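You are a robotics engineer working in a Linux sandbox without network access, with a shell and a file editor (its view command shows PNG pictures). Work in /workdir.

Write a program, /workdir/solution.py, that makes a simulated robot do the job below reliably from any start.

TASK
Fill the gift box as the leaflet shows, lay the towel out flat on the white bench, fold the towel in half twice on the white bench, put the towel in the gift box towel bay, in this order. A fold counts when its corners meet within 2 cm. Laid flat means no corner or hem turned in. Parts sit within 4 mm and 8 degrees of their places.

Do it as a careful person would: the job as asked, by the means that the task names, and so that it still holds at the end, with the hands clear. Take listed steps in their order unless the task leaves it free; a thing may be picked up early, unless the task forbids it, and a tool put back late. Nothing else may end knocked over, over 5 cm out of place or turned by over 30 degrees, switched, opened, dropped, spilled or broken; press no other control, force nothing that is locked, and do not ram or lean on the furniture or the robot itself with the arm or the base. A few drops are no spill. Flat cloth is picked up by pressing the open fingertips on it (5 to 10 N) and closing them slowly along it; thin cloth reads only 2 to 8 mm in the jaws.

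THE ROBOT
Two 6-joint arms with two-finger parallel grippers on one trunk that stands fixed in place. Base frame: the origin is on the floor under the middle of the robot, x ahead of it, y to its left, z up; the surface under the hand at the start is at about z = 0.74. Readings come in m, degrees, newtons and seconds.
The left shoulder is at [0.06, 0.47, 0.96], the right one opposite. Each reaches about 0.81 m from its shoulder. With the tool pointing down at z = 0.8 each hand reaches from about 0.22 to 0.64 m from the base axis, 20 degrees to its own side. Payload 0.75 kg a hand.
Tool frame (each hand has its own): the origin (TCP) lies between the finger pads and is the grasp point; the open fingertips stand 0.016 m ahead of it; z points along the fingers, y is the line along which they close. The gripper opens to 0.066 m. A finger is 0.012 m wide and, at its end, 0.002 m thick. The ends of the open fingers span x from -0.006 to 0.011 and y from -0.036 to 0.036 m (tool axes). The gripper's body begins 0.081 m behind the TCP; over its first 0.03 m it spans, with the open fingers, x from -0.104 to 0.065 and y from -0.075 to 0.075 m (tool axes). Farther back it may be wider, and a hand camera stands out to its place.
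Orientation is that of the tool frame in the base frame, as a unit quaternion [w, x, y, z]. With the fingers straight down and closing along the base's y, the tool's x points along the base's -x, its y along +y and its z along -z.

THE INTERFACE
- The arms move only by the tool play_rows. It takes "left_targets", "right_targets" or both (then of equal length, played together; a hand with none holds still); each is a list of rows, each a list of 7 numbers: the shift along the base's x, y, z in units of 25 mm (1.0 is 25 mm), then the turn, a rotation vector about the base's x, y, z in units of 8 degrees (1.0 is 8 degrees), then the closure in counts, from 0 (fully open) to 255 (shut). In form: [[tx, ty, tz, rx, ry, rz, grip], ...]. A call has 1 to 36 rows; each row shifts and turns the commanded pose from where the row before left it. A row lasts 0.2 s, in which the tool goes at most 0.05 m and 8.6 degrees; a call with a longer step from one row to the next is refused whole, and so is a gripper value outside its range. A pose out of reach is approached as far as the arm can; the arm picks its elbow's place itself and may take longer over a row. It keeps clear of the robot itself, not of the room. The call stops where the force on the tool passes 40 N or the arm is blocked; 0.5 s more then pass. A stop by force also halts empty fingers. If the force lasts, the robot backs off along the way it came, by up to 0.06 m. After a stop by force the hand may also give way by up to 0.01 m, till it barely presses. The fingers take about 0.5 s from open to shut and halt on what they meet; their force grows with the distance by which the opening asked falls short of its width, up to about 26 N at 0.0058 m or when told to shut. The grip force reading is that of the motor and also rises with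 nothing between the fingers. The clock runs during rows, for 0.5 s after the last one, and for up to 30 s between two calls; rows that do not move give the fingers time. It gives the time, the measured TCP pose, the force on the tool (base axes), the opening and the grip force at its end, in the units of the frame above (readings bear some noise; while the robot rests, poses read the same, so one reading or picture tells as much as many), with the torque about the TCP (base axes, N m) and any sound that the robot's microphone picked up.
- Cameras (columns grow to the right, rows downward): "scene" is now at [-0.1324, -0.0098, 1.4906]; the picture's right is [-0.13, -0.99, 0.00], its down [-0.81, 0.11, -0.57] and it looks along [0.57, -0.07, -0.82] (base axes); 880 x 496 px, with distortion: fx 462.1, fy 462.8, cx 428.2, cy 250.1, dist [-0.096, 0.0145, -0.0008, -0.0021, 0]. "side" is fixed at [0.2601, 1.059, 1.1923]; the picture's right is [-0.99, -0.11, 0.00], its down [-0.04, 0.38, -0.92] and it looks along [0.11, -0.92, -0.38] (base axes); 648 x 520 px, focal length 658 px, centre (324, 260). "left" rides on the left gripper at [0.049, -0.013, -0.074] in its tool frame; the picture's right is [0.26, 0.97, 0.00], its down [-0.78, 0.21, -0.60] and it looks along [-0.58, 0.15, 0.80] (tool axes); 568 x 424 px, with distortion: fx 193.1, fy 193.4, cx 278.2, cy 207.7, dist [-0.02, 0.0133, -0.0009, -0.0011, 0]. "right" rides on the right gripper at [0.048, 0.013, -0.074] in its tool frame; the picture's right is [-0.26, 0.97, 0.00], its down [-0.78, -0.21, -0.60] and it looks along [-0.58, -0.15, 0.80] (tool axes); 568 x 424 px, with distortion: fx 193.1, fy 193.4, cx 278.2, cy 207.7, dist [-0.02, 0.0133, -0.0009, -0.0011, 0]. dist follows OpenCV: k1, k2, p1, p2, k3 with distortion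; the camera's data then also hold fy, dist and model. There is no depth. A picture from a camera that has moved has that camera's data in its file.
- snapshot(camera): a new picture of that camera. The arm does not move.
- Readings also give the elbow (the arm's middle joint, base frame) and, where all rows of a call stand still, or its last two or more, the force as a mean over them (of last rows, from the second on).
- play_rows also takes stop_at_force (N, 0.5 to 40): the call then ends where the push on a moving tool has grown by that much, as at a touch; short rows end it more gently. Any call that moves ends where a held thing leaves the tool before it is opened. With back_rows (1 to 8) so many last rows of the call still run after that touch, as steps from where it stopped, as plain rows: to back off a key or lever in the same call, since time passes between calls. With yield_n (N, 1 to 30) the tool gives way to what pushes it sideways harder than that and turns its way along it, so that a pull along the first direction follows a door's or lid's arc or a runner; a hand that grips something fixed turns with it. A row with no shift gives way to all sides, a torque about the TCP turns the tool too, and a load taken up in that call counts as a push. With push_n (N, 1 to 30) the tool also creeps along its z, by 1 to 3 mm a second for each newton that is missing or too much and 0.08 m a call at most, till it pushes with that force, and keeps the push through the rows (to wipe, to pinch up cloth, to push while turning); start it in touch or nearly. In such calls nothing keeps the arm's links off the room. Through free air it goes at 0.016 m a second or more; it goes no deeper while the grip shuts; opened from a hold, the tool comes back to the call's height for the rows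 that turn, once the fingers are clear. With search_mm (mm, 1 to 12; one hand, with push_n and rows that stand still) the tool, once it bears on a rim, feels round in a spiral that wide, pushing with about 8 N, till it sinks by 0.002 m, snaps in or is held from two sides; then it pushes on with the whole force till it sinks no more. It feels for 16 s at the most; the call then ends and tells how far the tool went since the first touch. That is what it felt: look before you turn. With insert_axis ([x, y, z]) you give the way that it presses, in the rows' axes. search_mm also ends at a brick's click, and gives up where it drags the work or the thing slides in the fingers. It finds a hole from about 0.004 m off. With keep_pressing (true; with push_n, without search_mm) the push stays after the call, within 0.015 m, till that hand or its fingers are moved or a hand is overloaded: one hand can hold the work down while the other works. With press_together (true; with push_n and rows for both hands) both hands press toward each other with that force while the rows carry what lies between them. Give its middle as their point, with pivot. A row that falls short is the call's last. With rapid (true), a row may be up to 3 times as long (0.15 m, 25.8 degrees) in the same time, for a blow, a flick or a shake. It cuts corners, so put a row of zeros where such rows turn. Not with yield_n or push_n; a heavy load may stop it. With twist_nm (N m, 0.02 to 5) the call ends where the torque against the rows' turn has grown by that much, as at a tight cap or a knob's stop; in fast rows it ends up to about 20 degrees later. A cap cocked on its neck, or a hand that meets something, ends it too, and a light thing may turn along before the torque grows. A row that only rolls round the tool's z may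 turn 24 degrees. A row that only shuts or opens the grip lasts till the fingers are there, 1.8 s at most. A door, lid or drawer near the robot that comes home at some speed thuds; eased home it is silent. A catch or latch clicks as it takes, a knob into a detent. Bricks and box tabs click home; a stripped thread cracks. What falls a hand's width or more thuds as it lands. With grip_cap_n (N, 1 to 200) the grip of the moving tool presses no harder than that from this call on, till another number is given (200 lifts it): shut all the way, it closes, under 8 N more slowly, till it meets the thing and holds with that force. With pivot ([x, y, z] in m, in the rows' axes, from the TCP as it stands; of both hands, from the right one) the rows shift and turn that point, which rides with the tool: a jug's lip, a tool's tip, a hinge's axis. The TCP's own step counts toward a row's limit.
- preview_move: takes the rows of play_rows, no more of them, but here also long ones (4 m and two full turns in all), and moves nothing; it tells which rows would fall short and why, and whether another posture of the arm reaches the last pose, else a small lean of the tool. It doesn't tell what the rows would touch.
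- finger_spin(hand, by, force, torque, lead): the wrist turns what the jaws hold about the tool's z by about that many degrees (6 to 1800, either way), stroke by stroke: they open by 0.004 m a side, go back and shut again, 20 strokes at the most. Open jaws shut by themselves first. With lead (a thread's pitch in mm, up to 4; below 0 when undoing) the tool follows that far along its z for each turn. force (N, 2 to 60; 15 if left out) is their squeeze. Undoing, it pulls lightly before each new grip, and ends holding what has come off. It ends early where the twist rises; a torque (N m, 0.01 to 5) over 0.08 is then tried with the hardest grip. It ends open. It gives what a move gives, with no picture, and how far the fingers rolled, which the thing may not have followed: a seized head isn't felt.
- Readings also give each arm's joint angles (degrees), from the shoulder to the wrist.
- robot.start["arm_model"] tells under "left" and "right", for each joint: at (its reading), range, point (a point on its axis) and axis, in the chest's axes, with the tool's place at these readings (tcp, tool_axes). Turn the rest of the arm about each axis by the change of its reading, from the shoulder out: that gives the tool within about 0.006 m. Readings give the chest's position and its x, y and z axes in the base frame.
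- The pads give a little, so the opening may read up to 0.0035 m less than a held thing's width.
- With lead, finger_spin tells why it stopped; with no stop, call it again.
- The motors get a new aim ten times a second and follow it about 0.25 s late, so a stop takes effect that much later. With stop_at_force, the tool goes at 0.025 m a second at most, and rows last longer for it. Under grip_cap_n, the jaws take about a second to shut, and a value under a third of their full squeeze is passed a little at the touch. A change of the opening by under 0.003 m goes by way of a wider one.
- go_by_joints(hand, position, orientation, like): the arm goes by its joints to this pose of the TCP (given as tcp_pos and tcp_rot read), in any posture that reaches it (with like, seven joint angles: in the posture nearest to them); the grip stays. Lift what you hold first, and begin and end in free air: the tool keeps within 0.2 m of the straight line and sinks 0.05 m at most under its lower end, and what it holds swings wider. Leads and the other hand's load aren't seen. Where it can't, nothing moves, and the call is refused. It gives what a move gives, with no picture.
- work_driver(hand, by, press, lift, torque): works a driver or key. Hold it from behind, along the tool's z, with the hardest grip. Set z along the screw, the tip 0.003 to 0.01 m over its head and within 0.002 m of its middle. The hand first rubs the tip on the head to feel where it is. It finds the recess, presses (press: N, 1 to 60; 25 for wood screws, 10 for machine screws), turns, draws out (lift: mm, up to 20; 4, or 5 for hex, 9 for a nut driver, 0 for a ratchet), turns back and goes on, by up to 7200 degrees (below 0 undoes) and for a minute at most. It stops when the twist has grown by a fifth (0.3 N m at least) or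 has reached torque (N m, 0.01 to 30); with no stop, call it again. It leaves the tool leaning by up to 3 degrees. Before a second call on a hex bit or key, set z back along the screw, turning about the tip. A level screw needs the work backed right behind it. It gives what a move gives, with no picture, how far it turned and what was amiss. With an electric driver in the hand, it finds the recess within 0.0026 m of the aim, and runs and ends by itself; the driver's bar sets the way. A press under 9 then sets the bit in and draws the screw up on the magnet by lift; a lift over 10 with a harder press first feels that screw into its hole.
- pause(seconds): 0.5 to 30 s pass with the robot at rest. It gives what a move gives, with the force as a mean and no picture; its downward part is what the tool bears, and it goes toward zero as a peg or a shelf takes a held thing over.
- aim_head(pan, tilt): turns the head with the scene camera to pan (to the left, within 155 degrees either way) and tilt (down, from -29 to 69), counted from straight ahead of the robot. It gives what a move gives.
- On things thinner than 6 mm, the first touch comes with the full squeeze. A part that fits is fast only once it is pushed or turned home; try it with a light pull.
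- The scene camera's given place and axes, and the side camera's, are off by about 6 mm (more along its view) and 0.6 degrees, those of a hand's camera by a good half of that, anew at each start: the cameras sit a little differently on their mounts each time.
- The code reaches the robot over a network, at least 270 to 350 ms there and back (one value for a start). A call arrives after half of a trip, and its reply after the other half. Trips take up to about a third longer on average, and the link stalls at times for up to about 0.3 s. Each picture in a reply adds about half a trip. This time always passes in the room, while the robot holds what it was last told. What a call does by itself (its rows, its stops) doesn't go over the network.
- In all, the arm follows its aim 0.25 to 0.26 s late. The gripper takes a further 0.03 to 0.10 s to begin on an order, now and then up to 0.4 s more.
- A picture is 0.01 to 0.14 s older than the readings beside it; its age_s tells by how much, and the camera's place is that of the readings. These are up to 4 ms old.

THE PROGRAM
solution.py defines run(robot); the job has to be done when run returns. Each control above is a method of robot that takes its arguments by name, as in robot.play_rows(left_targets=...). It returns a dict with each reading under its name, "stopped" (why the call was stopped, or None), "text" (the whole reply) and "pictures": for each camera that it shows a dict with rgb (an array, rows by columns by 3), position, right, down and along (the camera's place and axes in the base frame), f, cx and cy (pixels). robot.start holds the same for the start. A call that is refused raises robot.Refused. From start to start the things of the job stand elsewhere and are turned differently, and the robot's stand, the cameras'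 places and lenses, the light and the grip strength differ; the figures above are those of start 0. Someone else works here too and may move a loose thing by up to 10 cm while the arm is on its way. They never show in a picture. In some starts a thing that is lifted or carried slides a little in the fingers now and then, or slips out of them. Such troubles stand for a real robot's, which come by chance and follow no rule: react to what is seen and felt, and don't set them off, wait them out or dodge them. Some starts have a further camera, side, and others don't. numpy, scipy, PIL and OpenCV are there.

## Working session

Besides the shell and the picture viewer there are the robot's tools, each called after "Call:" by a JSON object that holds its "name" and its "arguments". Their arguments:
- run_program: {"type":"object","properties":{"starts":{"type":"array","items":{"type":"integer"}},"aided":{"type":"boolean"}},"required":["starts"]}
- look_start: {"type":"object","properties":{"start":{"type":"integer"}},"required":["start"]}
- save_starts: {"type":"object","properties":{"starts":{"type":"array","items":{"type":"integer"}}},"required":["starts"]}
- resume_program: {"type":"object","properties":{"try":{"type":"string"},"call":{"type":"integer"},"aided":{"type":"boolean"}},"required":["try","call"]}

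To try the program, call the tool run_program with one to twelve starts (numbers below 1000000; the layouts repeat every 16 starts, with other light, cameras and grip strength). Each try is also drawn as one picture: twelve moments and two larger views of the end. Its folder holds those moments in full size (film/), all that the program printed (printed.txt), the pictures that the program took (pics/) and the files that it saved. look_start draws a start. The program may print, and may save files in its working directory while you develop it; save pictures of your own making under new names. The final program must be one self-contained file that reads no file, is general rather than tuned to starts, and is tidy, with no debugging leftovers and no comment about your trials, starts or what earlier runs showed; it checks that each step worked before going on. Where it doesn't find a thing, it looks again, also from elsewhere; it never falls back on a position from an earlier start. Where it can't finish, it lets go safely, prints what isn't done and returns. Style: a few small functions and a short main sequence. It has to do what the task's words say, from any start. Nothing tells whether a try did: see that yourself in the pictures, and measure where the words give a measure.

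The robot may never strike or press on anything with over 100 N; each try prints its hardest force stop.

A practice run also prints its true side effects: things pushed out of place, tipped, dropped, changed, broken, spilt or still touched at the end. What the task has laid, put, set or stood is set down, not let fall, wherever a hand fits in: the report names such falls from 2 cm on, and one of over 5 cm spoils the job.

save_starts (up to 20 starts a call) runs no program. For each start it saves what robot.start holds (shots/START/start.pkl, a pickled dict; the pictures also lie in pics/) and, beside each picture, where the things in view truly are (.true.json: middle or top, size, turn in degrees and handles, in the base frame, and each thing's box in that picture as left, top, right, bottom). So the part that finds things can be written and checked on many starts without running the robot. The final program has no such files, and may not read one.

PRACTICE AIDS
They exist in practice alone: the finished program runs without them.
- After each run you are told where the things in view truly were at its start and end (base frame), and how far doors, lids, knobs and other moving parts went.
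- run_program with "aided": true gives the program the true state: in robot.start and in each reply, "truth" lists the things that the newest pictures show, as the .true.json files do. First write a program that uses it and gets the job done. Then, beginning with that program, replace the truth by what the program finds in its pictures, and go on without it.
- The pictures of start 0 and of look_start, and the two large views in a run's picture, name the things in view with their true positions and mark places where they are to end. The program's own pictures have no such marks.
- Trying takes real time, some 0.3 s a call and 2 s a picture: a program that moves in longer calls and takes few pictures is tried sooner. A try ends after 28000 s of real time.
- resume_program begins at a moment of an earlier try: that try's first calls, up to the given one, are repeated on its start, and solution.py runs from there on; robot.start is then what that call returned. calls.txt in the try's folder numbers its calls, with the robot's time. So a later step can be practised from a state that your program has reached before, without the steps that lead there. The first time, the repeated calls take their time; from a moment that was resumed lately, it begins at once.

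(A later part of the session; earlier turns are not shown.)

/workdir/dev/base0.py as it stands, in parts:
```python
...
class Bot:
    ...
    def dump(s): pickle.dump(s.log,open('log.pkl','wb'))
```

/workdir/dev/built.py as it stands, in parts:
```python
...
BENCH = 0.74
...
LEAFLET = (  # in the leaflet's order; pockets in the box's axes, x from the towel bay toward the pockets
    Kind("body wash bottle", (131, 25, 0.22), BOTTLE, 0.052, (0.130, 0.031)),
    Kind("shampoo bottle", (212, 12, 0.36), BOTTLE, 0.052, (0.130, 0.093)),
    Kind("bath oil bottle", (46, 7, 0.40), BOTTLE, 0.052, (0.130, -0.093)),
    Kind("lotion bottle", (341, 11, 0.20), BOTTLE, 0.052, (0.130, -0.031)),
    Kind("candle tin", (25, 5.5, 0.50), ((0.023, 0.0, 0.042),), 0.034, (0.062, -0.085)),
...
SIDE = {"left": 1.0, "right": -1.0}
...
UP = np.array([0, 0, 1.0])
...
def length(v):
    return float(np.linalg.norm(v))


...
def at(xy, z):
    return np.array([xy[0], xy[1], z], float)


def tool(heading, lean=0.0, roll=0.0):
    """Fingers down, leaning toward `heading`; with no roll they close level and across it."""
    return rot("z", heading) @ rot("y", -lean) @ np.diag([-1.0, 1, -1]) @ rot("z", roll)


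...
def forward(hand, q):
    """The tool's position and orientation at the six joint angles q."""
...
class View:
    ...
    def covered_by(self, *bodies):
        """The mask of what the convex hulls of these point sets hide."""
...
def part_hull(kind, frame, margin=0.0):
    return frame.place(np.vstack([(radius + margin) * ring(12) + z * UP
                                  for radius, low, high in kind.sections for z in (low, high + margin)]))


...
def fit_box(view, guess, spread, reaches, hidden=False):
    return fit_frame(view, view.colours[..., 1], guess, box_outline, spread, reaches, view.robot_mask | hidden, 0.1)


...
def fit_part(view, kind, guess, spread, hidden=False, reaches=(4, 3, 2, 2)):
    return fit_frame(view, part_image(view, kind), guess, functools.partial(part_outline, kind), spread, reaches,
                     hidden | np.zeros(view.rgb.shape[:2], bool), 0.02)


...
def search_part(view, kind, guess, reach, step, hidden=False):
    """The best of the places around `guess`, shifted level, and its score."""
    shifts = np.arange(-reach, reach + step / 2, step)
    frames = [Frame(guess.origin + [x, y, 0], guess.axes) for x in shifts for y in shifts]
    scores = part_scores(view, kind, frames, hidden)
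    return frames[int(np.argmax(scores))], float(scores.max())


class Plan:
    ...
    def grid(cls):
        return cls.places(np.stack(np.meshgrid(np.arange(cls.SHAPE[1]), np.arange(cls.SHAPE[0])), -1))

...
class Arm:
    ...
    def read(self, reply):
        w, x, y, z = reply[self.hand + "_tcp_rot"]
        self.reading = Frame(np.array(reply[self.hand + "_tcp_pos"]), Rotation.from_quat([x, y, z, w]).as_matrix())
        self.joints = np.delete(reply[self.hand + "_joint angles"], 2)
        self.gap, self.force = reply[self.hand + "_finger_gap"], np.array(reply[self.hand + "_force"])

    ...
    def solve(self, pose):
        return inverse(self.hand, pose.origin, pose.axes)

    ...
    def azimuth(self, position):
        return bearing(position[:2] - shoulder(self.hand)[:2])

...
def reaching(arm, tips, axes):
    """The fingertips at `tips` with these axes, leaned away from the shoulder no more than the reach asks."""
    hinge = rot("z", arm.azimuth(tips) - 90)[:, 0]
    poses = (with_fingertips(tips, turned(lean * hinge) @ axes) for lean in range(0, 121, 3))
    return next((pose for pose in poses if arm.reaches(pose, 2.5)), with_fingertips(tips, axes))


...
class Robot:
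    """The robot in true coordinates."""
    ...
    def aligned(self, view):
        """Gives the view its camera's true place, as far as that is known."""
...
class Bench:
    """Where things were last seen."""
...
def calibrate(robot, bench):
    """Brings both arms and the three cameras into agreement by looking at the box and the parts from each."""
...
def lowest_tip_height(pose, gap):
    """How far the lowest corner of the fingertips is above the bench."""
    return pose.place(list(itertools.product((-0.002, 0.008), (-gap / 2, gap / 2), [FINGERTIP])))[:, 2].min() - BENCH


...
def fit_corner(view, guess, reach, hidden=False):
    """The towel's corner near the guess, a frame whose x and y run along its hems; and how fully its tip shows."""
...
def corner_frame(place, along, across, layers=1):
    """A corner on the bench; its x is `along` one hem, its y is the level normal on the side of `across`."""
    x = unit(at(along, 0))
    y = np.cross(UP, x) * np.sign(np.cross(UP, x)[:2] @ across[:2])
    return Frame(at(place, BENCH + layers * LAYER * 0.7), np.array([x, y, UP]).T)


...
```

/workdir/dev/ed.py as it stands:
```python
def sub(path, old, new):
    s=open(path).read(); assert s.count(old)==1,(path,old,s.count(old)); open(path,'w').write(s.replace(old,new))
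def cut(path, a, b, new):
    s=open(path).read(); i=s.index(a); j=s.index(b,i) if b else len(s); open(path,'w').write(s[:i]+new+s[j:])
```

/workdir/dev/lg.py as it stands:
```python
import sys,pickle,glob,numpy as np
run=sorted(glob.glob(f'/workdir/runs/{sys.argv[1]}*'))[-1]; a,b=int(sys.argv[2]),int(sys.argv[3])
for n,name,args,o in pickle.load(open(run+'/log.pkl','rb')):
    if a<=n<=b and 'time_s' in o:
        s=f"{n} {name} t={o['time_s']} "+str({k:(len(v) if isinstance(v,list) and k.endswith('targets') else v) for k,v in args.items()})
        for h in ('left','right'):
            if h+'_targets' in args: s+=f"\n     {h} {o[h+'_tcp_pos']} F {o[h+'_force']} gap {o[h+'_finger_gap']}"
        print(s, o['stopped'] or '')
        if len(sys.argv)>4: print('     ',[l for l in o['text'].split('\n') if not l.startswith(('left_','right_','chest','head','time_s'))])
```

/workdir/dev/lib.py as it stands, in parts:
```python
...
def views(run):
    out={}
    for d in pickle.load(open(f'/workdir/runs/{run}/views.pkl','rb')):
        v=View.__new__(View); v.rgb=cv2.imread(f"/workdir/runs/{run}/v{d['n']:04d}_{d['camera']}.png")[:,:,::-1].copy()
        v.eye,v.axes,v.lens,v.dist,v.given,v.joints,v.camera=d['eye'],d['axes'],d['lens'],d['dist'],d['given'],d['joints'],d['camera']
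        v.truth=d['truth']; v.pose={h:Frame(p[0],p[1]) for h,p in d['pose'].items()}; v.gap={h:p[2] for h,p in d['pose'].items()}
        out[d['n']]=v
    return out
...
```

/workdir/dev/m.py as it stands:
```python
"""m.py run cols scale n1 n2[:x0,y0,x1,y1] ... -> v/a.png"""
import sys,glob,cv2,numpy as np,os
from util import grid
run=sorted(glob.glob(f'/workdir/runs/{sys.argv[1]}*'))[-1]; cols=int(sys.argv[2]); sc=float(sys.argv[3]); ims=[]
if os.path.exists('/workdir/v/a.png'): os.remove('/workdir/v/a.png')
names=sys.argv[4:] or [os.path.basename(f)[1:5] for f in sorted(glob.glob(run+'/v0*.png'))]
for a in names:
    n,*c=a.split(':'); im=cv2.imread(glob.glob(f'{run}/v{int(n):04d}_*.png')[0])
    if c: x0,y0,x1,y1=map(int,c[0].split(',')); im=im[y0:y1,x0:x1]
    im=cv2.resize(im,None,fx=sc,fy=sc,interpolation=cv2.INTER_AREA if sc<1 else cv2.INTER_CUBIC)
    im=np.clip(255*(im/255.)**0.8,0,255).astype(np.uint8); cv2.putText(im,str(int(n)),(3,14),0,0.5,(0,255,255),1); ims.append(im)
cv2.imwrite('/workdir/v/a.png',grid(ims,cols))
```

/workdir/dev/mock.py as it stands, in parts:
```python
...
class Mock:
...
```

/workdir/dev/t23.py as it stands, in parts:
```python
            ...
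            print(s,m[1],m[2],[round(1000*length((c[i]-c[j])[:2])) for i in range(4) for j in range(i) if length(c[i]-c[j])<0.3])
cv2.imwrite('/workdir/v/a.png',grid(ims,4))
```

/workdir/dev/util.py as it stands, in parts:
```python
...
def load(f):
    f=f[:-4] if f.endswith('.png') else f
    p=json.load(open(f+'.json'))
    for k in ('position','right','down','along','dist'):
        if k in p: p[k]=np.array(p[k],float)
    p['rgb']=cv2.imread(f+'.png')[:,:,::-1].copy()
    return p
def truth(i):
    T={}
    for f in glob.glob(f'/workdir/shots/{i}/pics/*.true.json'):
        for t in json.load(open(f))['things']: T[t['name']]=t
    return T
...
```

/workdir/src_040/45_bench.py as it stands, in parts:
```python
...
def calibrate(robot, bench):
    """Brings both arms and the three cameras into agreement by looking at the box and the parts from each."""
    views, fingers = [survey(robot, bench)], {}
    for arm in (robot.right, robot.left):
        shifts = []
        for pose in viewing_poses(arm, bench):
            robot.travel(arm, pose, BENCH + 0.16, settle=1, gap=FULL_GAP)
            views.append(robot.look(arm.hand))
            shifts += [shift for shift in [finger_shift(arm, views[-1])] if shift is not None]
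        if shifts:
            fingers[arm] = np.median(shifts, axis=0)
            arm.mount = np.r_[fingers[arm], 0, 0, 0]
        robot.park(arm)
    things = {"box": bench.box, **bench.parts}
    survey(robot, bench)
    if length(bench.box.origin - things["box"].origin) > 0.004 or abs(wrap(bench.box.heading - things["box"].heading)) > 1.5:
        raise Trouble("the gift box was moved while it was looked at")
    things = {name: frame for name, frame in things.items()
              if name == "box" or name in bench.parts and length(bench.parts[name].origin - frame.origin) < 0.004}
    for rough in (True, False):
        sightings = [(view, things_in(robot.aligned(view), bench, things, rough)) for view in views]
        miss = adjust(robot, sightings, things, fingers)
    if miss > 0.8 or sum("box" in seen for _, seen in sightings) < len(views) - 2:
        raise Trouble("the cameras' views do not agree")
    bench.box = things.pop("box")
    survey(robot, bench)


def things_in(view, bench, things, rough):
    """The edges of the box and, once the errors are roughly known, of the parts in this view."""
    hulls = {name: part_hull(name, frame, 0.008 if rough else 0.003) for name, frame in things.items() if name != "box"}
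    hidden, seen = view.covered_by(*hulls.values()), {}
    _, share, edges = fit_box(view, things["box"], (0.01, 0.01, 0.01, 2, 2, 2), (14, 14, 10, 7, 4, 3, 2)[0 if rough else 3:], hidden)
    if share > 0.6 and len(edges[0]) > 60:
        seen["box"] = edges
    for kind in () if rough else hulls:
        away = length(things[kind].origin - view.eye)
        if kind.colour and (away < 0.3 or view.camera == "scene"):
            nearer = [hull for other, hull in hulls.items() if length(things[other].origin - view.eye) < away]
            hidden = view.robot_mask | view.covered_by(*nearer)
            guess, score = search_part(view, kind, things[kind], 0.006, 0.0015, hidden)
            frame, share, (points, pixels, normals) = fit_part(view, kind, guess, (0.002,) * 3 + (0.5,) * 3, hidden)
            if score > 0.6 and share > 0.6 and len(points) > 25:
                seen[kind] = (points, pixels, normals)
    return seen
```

```bash
cd /workdir; for s in 19 21 22 24 26 28; do echo "--- $s"; grep -E "^(pack|calib|survey|While|Trouble|[a-z].*\()|packed|SLID" runs/041_start$s/printed.txt | cut -c1-130; done
```

```text
--- 19
body wash bottle (40, 42.15745958025384, 10.55824320233599)
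  held [-5.728 -1.281 -0.183] [-1.294  9.109  0.072] 0.44 0.6 SLID ('truth', array([ 3.7, -2.8, 38. ]), 1)
  held [ 0.379  0.571 -0.465] [ 1.424  1.221 -0.006] 0.5 0.59 SLID ('truth', array([ 6.9, -1.1, 21. ]), 10)
  packed body wash bottle 0.69 0.26 ('truth', array([-1.1, -0.3, -1. ]), 0)
  held [  7.514 -11.214   6.8  ] [-13.014  -8.182   0.032] 0.43 0.65 SLID ('truth', array([  42.8, -505.3,   10. ]), 1)
shampoo bottle (0, 62.472651602532856, -49.66680500245789)
  packed shampoo bottle 0.64 0.37 ('truth', array([ 0.5,  0.9, -1. ]), 0)
bath oil bottle (0, 56.75458754422345, 29.54645074699188)
  packed bath oil bottle 0.68 0.43 ('truth', array([-1.2, -2. , -1. ]), 0)
lotion bottle (20, 44.125323228878685, 90.3506978683063)
  packed lotion bottle 0.53 0.35 ('truth', array([ 0.4, -0.8, -1. ]), 0)
candle tin (40, 60.08443170221577, 135.0187156725455)
  packed candle tin 0.67 0.39 ('truth', array([ 0.6,  1. , -1. ]), 0)
hand cream jar (0, 60.307105039235566, 13.617284035393444)
  held [-0.96  -0.005  0.512] [-0.009  0.838 -0.003] 0.67 0.83 SLID ('truth', array([-1.6,  0.7, 37. ]), 1)
  packed hand cream jar 0.85 0.54 ('truth', array([-0.6,  0.6, -1. ]), 0)
bath salt jar (0, 48.66714577656777, 2.1580716668716264)
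  held [13.726  0.068 -0.545] [ -0.843 -17.401  -0.224] 0.52 0.89 SLID ('truth', array([ 1.1, -1.1, 36. ]), 1)
  held [1.399 0.161 0.802] [-0.577 -0.398  0.002] 0.55 0.73 SLID ('truth', array([ 7.9, -3.9, 34. ]), 18)
pack part: the bath salt jar does not go into its pocket
bath salt jar (0, 49.03534473764976, 2.170988157888574)
  held [14.441 -0.021 -1.165] [ -0.429 -17.508  -0.079] 0.53 0.88 SLID ('truth', array([ 2.1, -1.2, 34. ]), 1)
pack part: the bath salt jar does not go into its pocket
  held [10.433 11.344 -1.484] [ 13.145 -12.645  -0.088] 0.59 0.74 SLID ('truth', array([ 125.1, -304.8,    9. ]), 1)
bath salt jar (0, 49.291825706592874, 2.180927318884084)
  held [14.011 -0.487 -0.863] [ -0.905 -17.174  -0.135] 0.58 0.89 SLID ('truth', array([ 1.3,  0.9, 33. ]), 1)
pack part: the bath salt jar does not go into its pocket
  held [-3.353 -3.085  0.217] [-5.398  5.6   -0.056] 0.56 0.7 SLID ('truth', array([ 141. , -287.3,    9. ]), 5)
--- 21
body wash bottle (8, 62.22063158768193, 24.170480914569563)
  held [-0.824  1.258  2.118] [ 0.608  1.553 -0.011] 0.47 0.57 SLID ('truth', array([ 0.5, -0.8, 37. ]), 0)
  packed body wash bottle 0.64 0.4 ('truth', array([ 0.9,  0.2, -1. ]), 0)
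shampoo bottle (8, 52.58114294954037, -19.90305542907412)
  held [ 6.15  -1.962  0.971] [-2.509 -7.053  0.075] 0.42 0.65 SLID ('truth', array([-0.8,  0.9, 15. ]), 1)
pack part: a pose is out of the right arm's reach
shampoo bottle (8, 43.05314366368378, -19.89999787199754)
  held [ 6.766 -3.62  -0.081] [-3.595 -6.721 -0.049] 0.44 0.67 SLID ('truth', array([-1.7,  1.3, 21. ]), 0)
pack part: a pose is out of the right arm's reach
shampoo bottle (8, 52.9863841450902, -19.89386330990726)
pack part: the move was stopped (stopped in row 12 (right hand): the held thing left the tool; the commanded pose is now the measu
--- 22
  held [-0.625  1.074  2.899] [0.625 1.659 0.004] 0.49 0.7 SLID ('truth', array([207.5,  79.3,  12. ]), 1)
body wash bottle (0, 61.42506403631652, 35.8157534173191)
  held [20.562 14.568  4.212] [ 13.303 -19.036  -0.086] 0.43 0.65 SLID ('truth', array([-2.6,  3.2, 30. ]), 0)
  held [  2.086   2.803 -12.74 ] [ 2.049 -0.7   -0.017] 0.49 0.59 SLID ('truth', array([-2.5,  7.3, 21. ]), 23)
  packed body wash bottle 0.53 0.46 ('truth', array([ 11.2, -32. ,  -9. ]), 90)
shampoo bottle (0, 61.704972966315175, 38.82271740669377)
  held [15.977 14.144  9.77 ] [ 15.833 -18.55    0.019] 0.33 0.63 SLID ('truth', array([-1.6, -0.8, 33. ]), 1)
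pack part: the shampoo bottle does not go into its pocket
shampoo bottle (0, 61.810692051441656, 38.91186492949789)
  held [11.703  6.97   2.079] [  8.129 -13.153  -0.316] 0.34 0.55 SLID ('truth', array([-0.9,  5.2, 29. ]), 1)
  held [-0.143  0.111 -5.08 ] [ 0.492  0.237 -0.004] 0.59 0.69 SLID ('truth', array([-1.5,  3.3, 26. ]), 17)
pack part: the shampoo bottle does not go into its pocket
  held [ 0.521 -0.202 -3.426] [-0.558  0.37   0.004] 0.53 0.65 SLID ('truth', array([206.2,  16.6,   0. ]), 4)
shampoo bottle (0, 61.810692051441656, 38.89902122317125)
  held [18.077 15.529 -0.804] [ 15.189 -18.931   0.036] 0.49 0.71 SLID ('truth', array([-1.8,  2.3, 20. ]), 1)
pack part: the shampoo bottle does not go into its pocket
--- 24
body wash bottle (0, 35.79404702505275, 5.773459403021628)
  packed body wash bottle 0.66 0.45 ('truth', array([ 1.2,  2.2, -1. ]), 0)
shampoo bottle (20, 46.67013808876181, 51.391824605800004)
  packed shampoo bottle 0.6 0.41 ('truth', array([-0.9,  1.5, -1. ]), 0)
bath oil bottle (0, 45.2047731792783, -7.153330780951061)
  packed bath oil bottle 0.71 0.45 ('truth', array([ 1.5,  2.2, -1. ]), 0)
lotion bottle (15, 32.86215146094877, 49.5253484903077)
  held [ 0.147 -0.183  1.194] [-0.441 -0.254 -0.   ] 0.53 0.63 SLID ('truth', array([-1.2,  0.3, 24. ]), 1)
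  packed lotion bottle 0.52 0.39 ('truth', array([-1.8,  2.2, -1. ]), 0)
candle tin (0, 49.37616349346042, -4.567037187667368)
  held [ 7.146 -0.036 -0.562] [ -0.554 -13.066   0.102] 0.64 0.9 SLID ('truth', array([-3.2, -2.1, 34. ]), 1)
  held [-0.996 -0.111 -1.704] [-0.026  1.191 -0.008] 0.72 0.92 SLID ('truth', array([-3.5, -1.1, 23. ]), 14)
  held [ 1.051 -0.563  2.203] [-0.482  0.043 -0.002] 0.39 0.91 SLID ('truth', array([-0.4, -1.2, 27. ]), 12)
  packed candle tin 0.99 0.58 ('truth', array([ 0.3,  0.1, -1. ]), 0)
hand cream jar (0, 58.92375859108914, 5.5229226967698875)
  packed hand cream jar 0.76 0.59 ('truth', array([-1.3,  0.8, -1. ]), 0)
bath salt jar (40, 68.18361318304878, 14.218651752440998)
pack part: the gift box is not where it was seen
bath salt jar (40, 68.33301727836283, 14.303864266845606)
pack part: the gift box is not where it was seen
bath salt jar (40, 68.51892504084132, 14.293855132516127)
pack part: the gift box is not where it was seen
--- 26
calibrate: the cameras' views do not agree
calibrate: the cameras' views do not agree
calibrate: the cameras' views do not agree
calibrate: the cameras' views do not agree
calibrate: the cameras' views do not agree
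--- 28
body wash bottle (8, 56.19155565281352, 21.630996179002388)
  packed body wash bottle 0.59 0.33 ('truth', array([-0.3,  1.6, -1. ]), 0)
shampoo bottle (0, 64.63382378676056, 19.05689803947364)
  held [7.784 1.231 4.565] [ 1.671 -6.446 -0.04 ] 0.33 0.59 SLID ('truth', array([-0.2, -3.2, 38. ]), 2)
  held [-7.821 -1.774 -1.204] [-2.645 10.234  0.041] 0.5 0.64 SLID ('truth', array([ 0.4, -2.4, 30. ]), 9)
  packed shampoo bottle 0.62 0.38 ('truth', array([ 0.3,  0. , -1. ]), 0)
bath oil bottle (0, 53.16445233775824, 24.909835093014944)
  held [ 0.1   -0.023 -6.305] [ 0.243  0.291 -0.003] 0.55 0.65 SLID ('truth', array([-1.3, -2.3, 21. ]), 1)
  packed bath oil bottle 0.67 0.46 ('truth', array([-2.1, -1.7, -1. ]), 0)
lotion bottle (20, 32.05209425228631, 23.477590430827068)
  held [4.055 2.09  5.965] [ 1.372 -0.495 -0.014] 0.24 0.62 SLID ('truth', array([-1.2, -5.2, 42. ]), 2)
  packed lotion bottle 0.53 0.33 ('truth', array([-1.2, -0.2, -1. ]), 0)
candle tin (8, 60.985419944669346, -23.645854071366102)
pack part: the candle tin is not where it was seen
candle tin (8, 87.34715975930126, -23.84214806208267)
  held [14.642 -6.244 -1.276] [ -8.869 -21.13    0.029] 0.62 0.85 SLID ('truth', array([ 0.3, -0.8, 36. ]), 1)
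pack part: the candle tin does not go into its pocket
candle tin (8, 87.44776705667003, -23.873497677221973)
  held [13.394 -5.322 -2.782] [ -8.312 -20.397   0.256] 0.67 0.88 SLID ('truth', array([-0.5, -0.2, 21. ]), 1)
pack part: the candle tin does not go into its pocket
  held [ 0.307 -1.651 -1.426] [-2.094  0.603  0.003] 0.42 0.75 SLID ('truth', array([321.6,  14.7,   6. ]), 1)
```

```bash
cd /workdir; grep -vE "step|came" runs/041_start21/printed.txt | tail -32 | cut -c1-220 | head -26; cd dev; python3 lg.py 041_start21 138 156 | cut -c1-160 | tail -22; cat t11.py | head -30; cat t14.py | head -30
```

```text
  held [-1.238  0.065  1.537] [-0.192  0.994 -0.002] 0.59 0.64  ('truth', array([-3. ,  0.7, 31. ]), 7)
  box [ 0.093 -0.14   0.273] [ 0.07  -0.106 -0.034] 0.86 104
  off [-2.674 -0.933 30.755]
   [134 right]
  held [-0.546  0.583  0.63 ] [ 0.389  0.571 -0.008] 0.61 0.64  ('truth', array([-0.8,  0.9, 20. ]), 8)
  box [-0.216  0.137 -0.024] [-0.02   0.115 -0.056] 0.85 105
  off [-0.512 -1.511 20.16 ]
pack part: a pose is out of the right arm's reach
 134
   [136 right]
  held [-0.42  -0.172 -0.121] [-0.247  0.447 -0.003] 0.67 0.69  ('truth', array([-90.8, 224. ,   7. ]), 1)
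   [143 scene]
shampoo bottle (8, 52.9863841450902, -19.89386330990726)
   [145 right]
  located shampoo bottle [-0.341  1.101 -0.151] 0.69 0.63
   [149 right]
  located shampoo bottle [-0.034  0.391  1.615] 0.7 0.57
   [call 152 stopped: stopped in row 12 (right hand): the held thing left the tool; the commanded pose is now th ]
pack part: the move was stopped (stopped in row 12 (right hand): the held thing left the tool; the commanded pose is now the measured one)
 152
   [155 scene]
Traceback (most recent call last):
  File "solution.py", line 2001, in run
    try: experiment(robot, bench, extra)
  File "solution.py", line 2025, in experiment
    do_job(robot, bench)
141 play_rows t=247.8 {'right_targets': 4}
     right [0.4178, 0.0116, 0.849] F [0.3, 1.7, -5.5] gap 0.0376 
142 play_rows t=253.4 {'right_targets': 24}
     right [0.2384, -0.6595, 1.0172] F [5.9, -4.6, 2.2] gap 0.0376 
144 play_rows t=261.1 {'right_targets': 24}
     right [0.4123, 0.0118, 0.8474] F [-6.2, -8.4, 1.7] gap 0.0524 
146 play_rows t=263.7 {'right_targets': 6}
     right [0.414, 0.0135, 0.7927] F [-1.8, -2.6, 2.3] gap 0.0524 
147 play_rows t=264.9 {'right_targets': 2}
     right [0.4145, 0.0127, 0.7936] F [13.2, 18.7, -4.1] gap 0.0524 
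148 play_rows t=266.2 {'right_targets': 2}
     right [0.4155, 0.0139, 0.7958] F [7.1, 10.2, -4.9] gap 0.0524 
150 play_rows t=267.9 {'right_targets': 2}
     right [0.4156, 0.0137, 0.7976] F [3.0, 4.7, -4.6] gap 0.0524 
151 play_rows t=269.9 {'right_targets': 4}
     right [0.4161, 0.0139, 0.8001] F [8.5, 11.8, -0.2] gap 0.0288 
152 play_rows t=273.0 {'right_targets': 16}
     right [0.5142, -0.0961, 0.8373] F [12.4, 11.5, -1.4] gap 0.0 stopped in row 12 (right hand): the held thing left the tool; the commanded pose is now the me
153 play_rows t=275.3 {'right_targets': 2}
     right [0.5107, -0.0911, 0.837] F [6.0, 5.5, 1.2] gap 0.02 
154 play_rows t=280.5 {'right_targets': 22}
     right [0.2398, -0.6551, 1.0379] F [5.8, -4.6, 3.1] gap 0.02 
from lib import *
# true motion of loose things between views
for s in (1,2,4,7,9,11):
    V=pickle.load(open(f'/workdir/runs/040_start{s}/views.pkl','rb')); last={}
    for d in V:
        for name,t in d['truth'].items():
            if name=='towel' or 'centre' not in t: continue
            c=np.array(t['centre']); 
            if name in last:
                c0,t0=last[name]
                near=min(np.linalg.norm(p[0]-c) for p in d['pose'].values())
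                if (np.linalg.norm(c-c0)>0.006 and near>0.1 and 'tray' not in name) or abs((t.get('tilt') or 0)-(t0.get('tilt') or 0))>7:
                    print(s,d['n'],name,c0,c,t0.get('tilt'),t.get('tilt'),round(near,2))
            last[name]=(c,t)
from lib import *
import built
built.print=lambda *a,**k:None
cases=[]
LOG={}
def grip_pose(run,n,k):
    if run not in LOG: LOG[run]=pickle.load(open(f'/workdir/runs/{run}/log.pkl','rb')),pickle.load(open(f'/workdir/runs/{run}/ck_cal.pkl','rb'))
    log,ck=LOG[run]
    for m,name,a,o in log[n:n+5]:
        if name=='play_rows' and a.get('right_targets',[[0]*7])[-1][6]==255:
            arm=Arm('right',o); arm.offsets=ck['arms']['right'][0]; return arm.pose
for s in (1,2,4,7,9,11):
    run=f'040_start{s}'; V=views(run); ns=sorted(V)
    for i,n in enumerate(ns):
        v=V[n]
        if v.camera!='right' or 'gift box' not in v.truth: continue
        b=v.truth['gift box']; box=level_frame(b['centre'],b['yaw']); pose=v.pose['right']
        for k in LEAFLET:
            t=v.truth.get(k.name)
            if not t: continue
            c=np.array(t['centre'])
            if np.linalg.norm(c+UP*(k.held_at-k.height/2)-pose.origin)>0.03: continue
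            held=-0.005<v.gap['right']-2*k.radius<0.002
            off=box.local(c)-at(k.pocket,BOX_FLOOR+k.height/2)
            if not held and v.gap['right']>2*k.radius+0.012: cases.append(dict(run=run,kind=k,grip=v,c=c,views=[],pose=grip_pose(run,n,k)))
            elif held and np.linalg.norm(off[:2])<0.02 and cases and cases[-1]['kind']==k and (t.get('tilt') or 0)<5: cases[-1]['views'].append((n,v,off,box,t.get('tilt')))
cases=[c for c in cases if c['views']]
print(len(cases),sum(len(c['views']) for c in cases))
def run(pspread,bspread,refit):
    errs=[]
```

```bash
cd /workdir/dev; cat > t26.py <<'E'
from lib import *
import built,re
built.print=lambda *a,**k:None
# held views: groups by grip
G=[]
for run in [f'040_start{s}' for s in (1,2,4,7,9,11)]+[f'041_start{s}' for s in (19,21,22,24,28)]:
    V=views(run); cur=None
    for n in sorted(V):
        v=V[n]
        if v.camera=='scene': continue
        pose=v.pose[v.camera]
        for k in LEAFLET:
            t=v.truth.get(k.name)
            if not t: continue
            c=np.array(t['centre'])
            if np.linalg.norm(c+UP*(k.held_at-k.height/2)-pose.origin)>0.03: continue
            held=-0.005<v.gap[v.camera]-2*k.radius<0.002
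            if not held and v.gap[v.camera]>2*k.radius+0.012: cur=dict(run=run,kind=k.name,grip=n,ns=[]); G.append(cur)
            elif held and cur and cur['kind']==k.name: cur['ns'].append(n)
G=[g for g in G if g['ns']]; pickle.dump(G,open('grips.pkl','wb')); print(len(G),sum(len(g['ns']) for g in G))
ims=[]
for run,kind in (('041_start19','bath salt jar'),('041_start22','shampoo bottle'),('041_start28','candle tin'),('041_start19','hand cream jar'),('041_start24','bath salt jar')):
    g=[g for g in G if g['run']==run and g['kind']==kind][0]; V=views(run)
    for n in [g['grip']]+g['ns'][:1]+g['ns'][-1:]:
        im=V[n].rgb[100:330,150:410,::-1].copy() if kind!='bath salt jar' or '24' not in run else cv2.resize(V[n].rgb[:,:,::-1],(260,230)); cv2.putText(im,f'{run[9:]}:{n}',(3,14),0,0.5,(0,255,255),1); ims.append(im)
cv2.imwrite('/workdir/v/a.png',grid(ims,6))
E
python3 t26.py
```

```text
89 311
```

View /workdir/v/a.png

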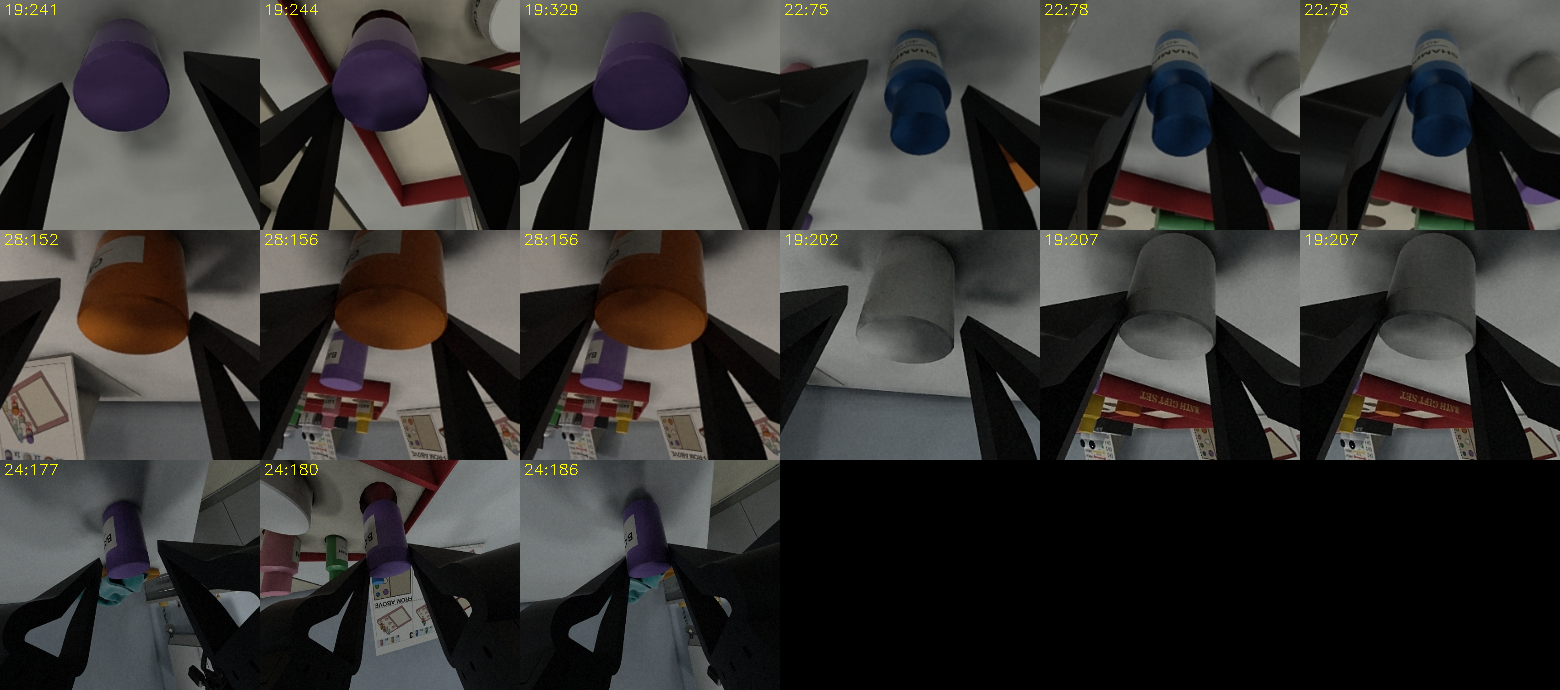

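```bash
cd /workdir; grep -E "^  box" runs/041_start24/printed.txt | tail -3; grep -hE "^  box" runs/04[01]*/printed.txt | awk '{print $(NF-1), $NF}' | sort -k2 -n | head -12 | tr '\n' ';'; echo; cd dev; cat > t27.py <<'E'
from mock import *
import sys
run=sys.argv[1]; V=views(run); ns=sorted(V); c=Mock(); r=Robot(c); b=Bench()
log={n:o for n,_,_,o in pickle.load(open(f'/workdir/runs/{run}/log.pkl','rb'))}
it=iter(ns)
def look(cam):
    n=next(it); v=V[n]; v.n=n; assert v.camera==cam,(n,cam)
    if cam!='scene': r.arms[cam].read(log[max(m for m in log if m<n and 'left_tcp_pos' in log[m])])
    return r.aligned(v)
r.look=look; r.park=lambda *a:None; r.travel=lambda *a,**k:None
ti,adj=built.things_in,built.adjust
def ti2(view,bench,things,rough):
    s=ti(view,bench,things,rough); print(view.n,view.camera,{(k if k=='box' else k.name[:6]):len(e[0]) for k,e in s.items()}); return s
def adj2(*a):
    m=adj(*a); print('miss',m); return m
built.things_in,built.adjust=ti2,adj2
try: calibrate(r,b)
except Trouble as t: print(t)
print(b.box.origin,b.box.heading,r.left.offsets,r.right.offsets,r.head_error)
E
python3 t27.py 041_start26; python3 m.py 041_start26 4 0.7 $(ls ../runs/041_start26/v0*.png | head -8 | sed 's/.*v0*\([0-9]*\)_.*/\1/')
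```

```text
  box [ 0.174 -0.743  0.396] [0.256 0.087 0.014] 0.77 20
  box [-1.568 -0.976  1.248] [0.167 0.385 0.134] 0.79 23
  box [-1.593 -0.731  1.265] [0.154 0.42  0.079] 0.78 21
0.77 20;0.78 21;0.79 23;0.81 25;0.83 25;0.81 26;0.93 28;0.89 31;0.91 31;0.89 32;0.91 32;0.92 34;
3 scene {'box': 353}
5 right {'box': 199}
7 right {'box': 165}
9 right {'box': 263}
11 right {'box': 96}
14 left {}
16 left {}
18 left {}
miss 0.20264218199187148
3 scene {'box': 353, 'bath o': 61, 'bath s': 61, 'body w': 63, 'candle': 53, 'lotion': 66, 'shampo': 66}
5 right {'box': 199}
7 right {'box': 165}
9 right {'box': 263}
11 right {'box': 94, 'body w': 37, 'lotion': 54, 'shampo': 53}
14 left {}
16 left {}
18 left {}
miss 0.27102861025907765
the cameras' views do not agree
[ 0.451 -0.41   0.74 ] 174.65020785185638 [ 0.  0. -0. -0.  0.  0.] [ 0.892  0.266 -0.527 -2.862 -1.884  2.234] [ 0.001 -0.005  0.003 -0.088 -0.27  -0.249]
```

View /workdir/v/a.png

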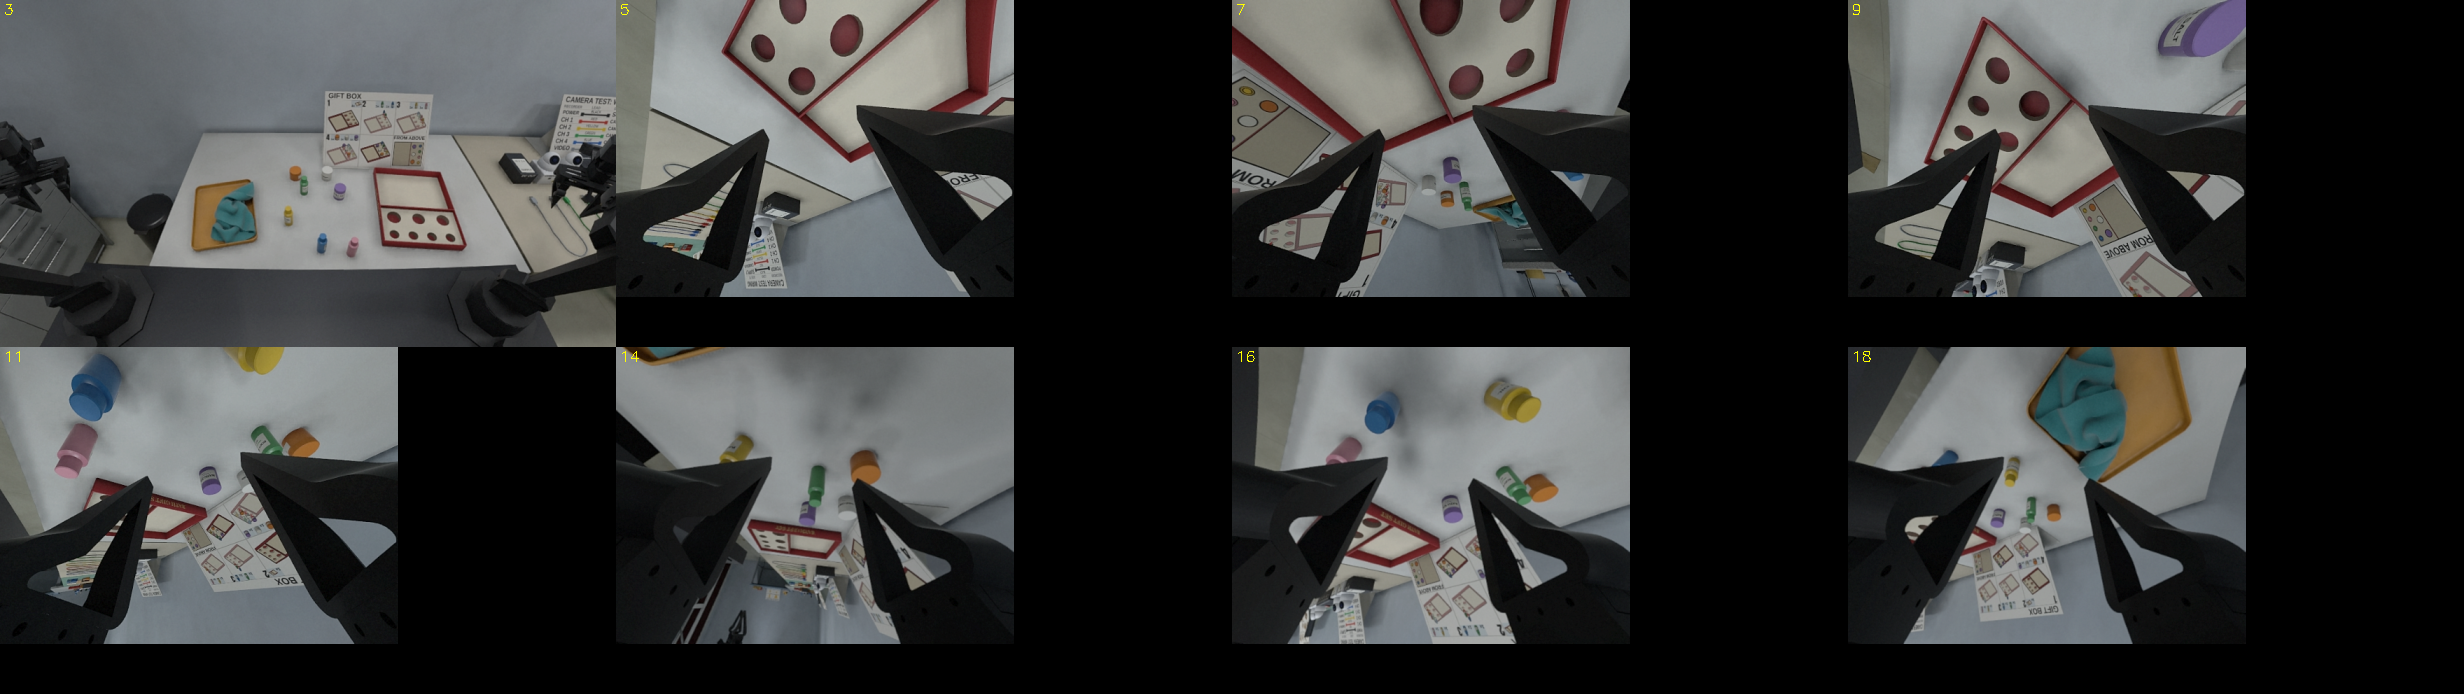

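```bash
cd /workdir; PYTHONPATH=dev python3 - <<'E'
from ed import *
p='src/45_bench.py'
cut(p,'def things_in',None,'''def things_in(view, things, rough):
    """The edges of the box and of the coloured parts in this view; they are sought more widely while `rough`."""
    hulls = {name: part_hull(name, frame, 0.008 if rough else 0.003) for name, frame in things.items() if name != "box"}
    hidden, seen = view.covered_by(*hulls.values()), {}
    _, share, edges = fit_box(view, things["box"], (0.01, 0.01, 0.01, 2, 2, 2), (14, 14, 10, 7, 4, 3, 2)[0 if rough else 3:], hidden)
    if share > 0.6 and len(edges[0]) > 60:
        seen["box"] = edges
    for kind in hulls:
        away = length(things[kind].origin - view.eye)
        if kind.colour and (away < 0.36 or view.camera == "scene"):
            nearer = [hull for other, hull in hulls.items() if length(things[other].origin - view.eye) < away and not rough]
            hidden = view.robot_mask | view.covered_by(*nearer)
            guess, score = search_part(view, kind, things[kind], *((0.04, 0.0025) if rough else (0.006, 0.0015)), hidden)
            _, share, edges = fit_part(view, kind, guess, (0.002,) * 3 + (0.003 if rough else 0.5,) * 3, hidden)
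            if score > 0.55 and share > 0.55 and len(edges[0]) > 25:
                seen[kind] = edges
    return seen


''')
sub(p,"(0.002,) * 3 + (0.003 if rough else 0.5,) * 3","(0.002,) * 3 + (2 if rough else 0.5,) * 3")
sub(p,"things_in(robot.aligned(view), bench, things, rough)","things_in(robot.aligned(view), things, rough)")
sub(p,'''    if miss > 0.8 or sum("box" in seen for _, seen in sightings) < len(views) - 2:
''','''    telling = [view.camera for view, seen in sightings if "box" in seen or len(seen) > 1]
    if miss > 0.8 or min(map(telling.count, SIDE)) < 2:
''')
E
cd dev; sed -i 's/def ti2(view,bench,things,rough):/def ti2(view,things,rough):/; s/s=ti(view,bench,things,rough); print(view.n.*; return s/s=ti(view,things,rough); print(view.camera[0]+("B" if "box" in s else "")+str(len(s)-("box" in s)),end=" "); return s/; s/print(.miss.,m)/print("miss %.2f"%m,end=" | ")/' t27.py; python3 - <<'E'
s=open('t27.py').read().rsplit('print(b.box',1)[0]
s+='''
import os
f=f'/workdir/runs/{run}/ck_cal.pkl'; out=[]
for hand in SIDE:
    arm=r.arms[hand]; new=(arm.offsets,arm.mount); old=pickle.load(open(f,'rb'))['arms'][hand][:2] if os.path.exists(f) else new; d=[]
    for xy in ((0.3,0.0),(0.3,0.35*SIDE[hand]),(0.53,0.35*SIDE[hand]),(0.5,0)):
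        p=reaching(arm,at(xy,BENCH),tool(arm.azimuth(np.array(xy)))); q=arm.solve(p)
        d.append(length(forward(hand,q+new[0])[0]-forward(hand,q+old[0])[0])*1000)
    out.append(np.round(d).astype(int))
print(run[9:],*out,b.box and ((b.box.origin[:2]-V[ns[0]].truth['gift box']['centre'][:2])*1000).round())
'''
open('t27.py','w').write(s)
E
time (for r in 041_start{26,19,21,22,24,28} 040_start{1,2,4,7,9,11}; do echo $r; done | xargs -P2 -I{} sh -c 'python3 t27.py {} > /tmp/{}.txt 2>&1'); cat /tmp/04[01]_start*.txt | cut -c1-220
```

```text
sB6 rB0 rB0 rB1 rB3 lB4 lB3 lB2 miss 0.40 | sB6 rB0 rB0 rB1 rB3 lB5 lB2 lB2 miss 0.41 | 1 [7 8 7 7] [2 1 2 2] [3. 0.]
sB6 rB0 rB0 rB0 rB3 l0 lB3 lB1 miss 0.31 | sB6 rB0 rB0 rB0 rB3 lB2 lB3 lB1 miss 0.32 | 11 [1 1 1 1] [2 1 2 3] [ 7. -0.]
sB6 rB0 rB0 rB0 rB2 lB4 lB2 l2 miss 0.37 | sB6 rB0 rB0 rB0 rB3 lB5 lB3 lB3 miss 0.39 | 2 [4 4 4 4] [1 1 1 1] [-1.  2.]
sB6 rB0 rB1 rB1 rB3 lB4 lB3 lB2 miss 0.36 | sB6 rB0 rB0 rB1 rB3 lB5 lB3 lB2 miss 0.37 | 4 [4 5 4 4] [1 1 1 1] [-2. -3.]
sB6 rB0 rB0 rB1 rB1 lB4 l1 l1 miss 0.31 | sB6 rB0 rB0 rB1 rB2 lB4 lB1 lB1 miss 0.32 | 7 [2 2 2 2] [1 1 1 2] [-0. -2.]
sB6 rB0 rB0 rB0 rB1 lB2 l2 lB3 miss 0.33 | sB6 rB0 rB0 rB1 rB2 lB3 lB2 lB3 miss 0.35 | 9 [1 1 1 1] [2 2 2 2] [-2.  8.]
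sB6 rB0 rB1 rB0 rB2 l1 l2 lB2 miss 0.32 | sB6 rB0 rB1 rB0 rB2 lB2 lB3 lB2 miss 0.30 | 19 [2 2 2 3] [1 1 1 1] [-0. -3.]
sB6 rB0 rB0 rB1 rB1 l0 lB1 lB2 miss 0.30 | sB6 rB0 rB0 rB1 rB1 lB3 lB2 lB1 miss 0.33 | 21 [4 5 4 4] [3 2 3 3] [1. 1.]
sB6 rB0 rB1 rB1 rB1 lB2 lB1 l3 miss 0.32 | sB6 rB0 rB1 rB2 rB1 lB3 lB1 lB2 miss 0.32 | 22 [3 4 3 3] [1 1 1 2] [-5.  1.]
sB6 rB0 rB1 rB2 rB4 lB2 lB3 lB1 miss 0.31 | sB6 rB0 rB1 rB2 rB4 lB2 lB4 lB1 miss 0.31 | 24 [1 1 1 1] [1 0 1 1] [2. 0.]
sB6 rB0 rB0 rB1 rB2 l3 l5 l1 miss 0.33 | sB6 rB0 rB0 rB1 rB5 lB3 lB5 l1 miss 0.34 | 26 [0 0 0 0] [0 0 0 0] [6. 7.]
sB6 rB0 rB0 rB0 r1 lB2 lB2 lB1 miss 0.31 | sB6 rB0 rB0 rB0 rB2 lB4 lB2 lB1 miss 0.34 | 28 [1 0 1 1] [0 0 0 1] [-5. -4.]
real	1m52.345s
user	3m37.146s
sys	0m4.823s
```

```bash
cd /workdir/dev; cat >> t27.py <<'E'
if len(sys.argv)>2:
  L=pickle.load(open(f'/workdir/runs/{run}/log.pkl','rb'))
  for hand in SIDE:
    arm=r.arms[hand]; new=(arm.offsets.copy(),arm.mount.copy()); old=pickle.load(open(f,'rb'))['arms'][hand][:2]; Z=[];C=[]
    for i,(n,name,a,o) in enumerate(L[:-1]):
        if a.get('push_n')==8 and L[i+1][2].get('push_n')==6 and hand+'_targets' in a:
            arm.read(o); z=[]
            for cal in (old,new): arm.offsets,arm.mount=cal; z.append(lowest_tip_height(arm.pose,arm.gap)*1000)
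            Z.append(z)
    for n in ns:
        v=V[n]
        if v.camera==hand and 'towel' in v.truth and v.gap[hand]>0.02 and v.pose[hand].origin[2]<0.81 and n>250:
            cs=np.array(v.truth['towel']['own_corners']); k=np.argmin(np.linalg.norm(cs-v.pose[hand].origin,axis=1)); e=[]
            if v.truth['towel'].get('lies_open',0)<0.95: continue
            o=np.argsort(np.linalg.norm(cs-cs[k],axis=1))
            for cal in (old,new):
                arm.offsets,arm.mount=cal; r.aligned(v); e+=list((fit_corner(v,corner_frame(cs[k],cs[o[2]]-cs[k],cs[o[1]]-cs[k]),0.03)[0].origin-cs[k])[:2]*1000)
            C.append(e)
    print(hand,'z old',np.array(Z)[:,0].round(),'new',np.array(Z)[:,1].round(),'corner',np.array(C).round().tolist())
E
for r in 040_start{1,2,9}; do echo $r; done | xargs -P2 -I{} sh -c 'python3 t27.py {} x | tail -2 > /tmp/{}.txt 2>&1'; cat /tmp/040_start{1,2,9}.txt
```

```text
left z old [2. 2. 3.] new [-0. -0.  0.] corner [[10.0, 0.0, 3.0, -1.0]]
right z old [2. 2. 2.] new [0. 1. 0.] corner [[3.0, 0.0, 3.0, 0.0]]
left z old [2. 1. 3.] new [ 0. -0.  0.] corner [[-4.0, -1.0, -10.0, -2.0]]
right z old [0. 1.] new [1. 2.] corner [[0.0, 0.0, -2.0, -0.0]]
left z old [3. 2. 1. 2. 2.] new [3. 2. 2. 3. 2.] corner [[-8.0, 7.0, -8.0, 8.0], [-9.0, 7.0, -9.0, 8.0]]
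right z old [1. 1. 1. 1. 2.] new [-0.  0.  0.  0.  1.] corner [[0.0, 4.0, -2.0, 4.0], [-1.0, 5.0, -2.0, 5.0]]
```

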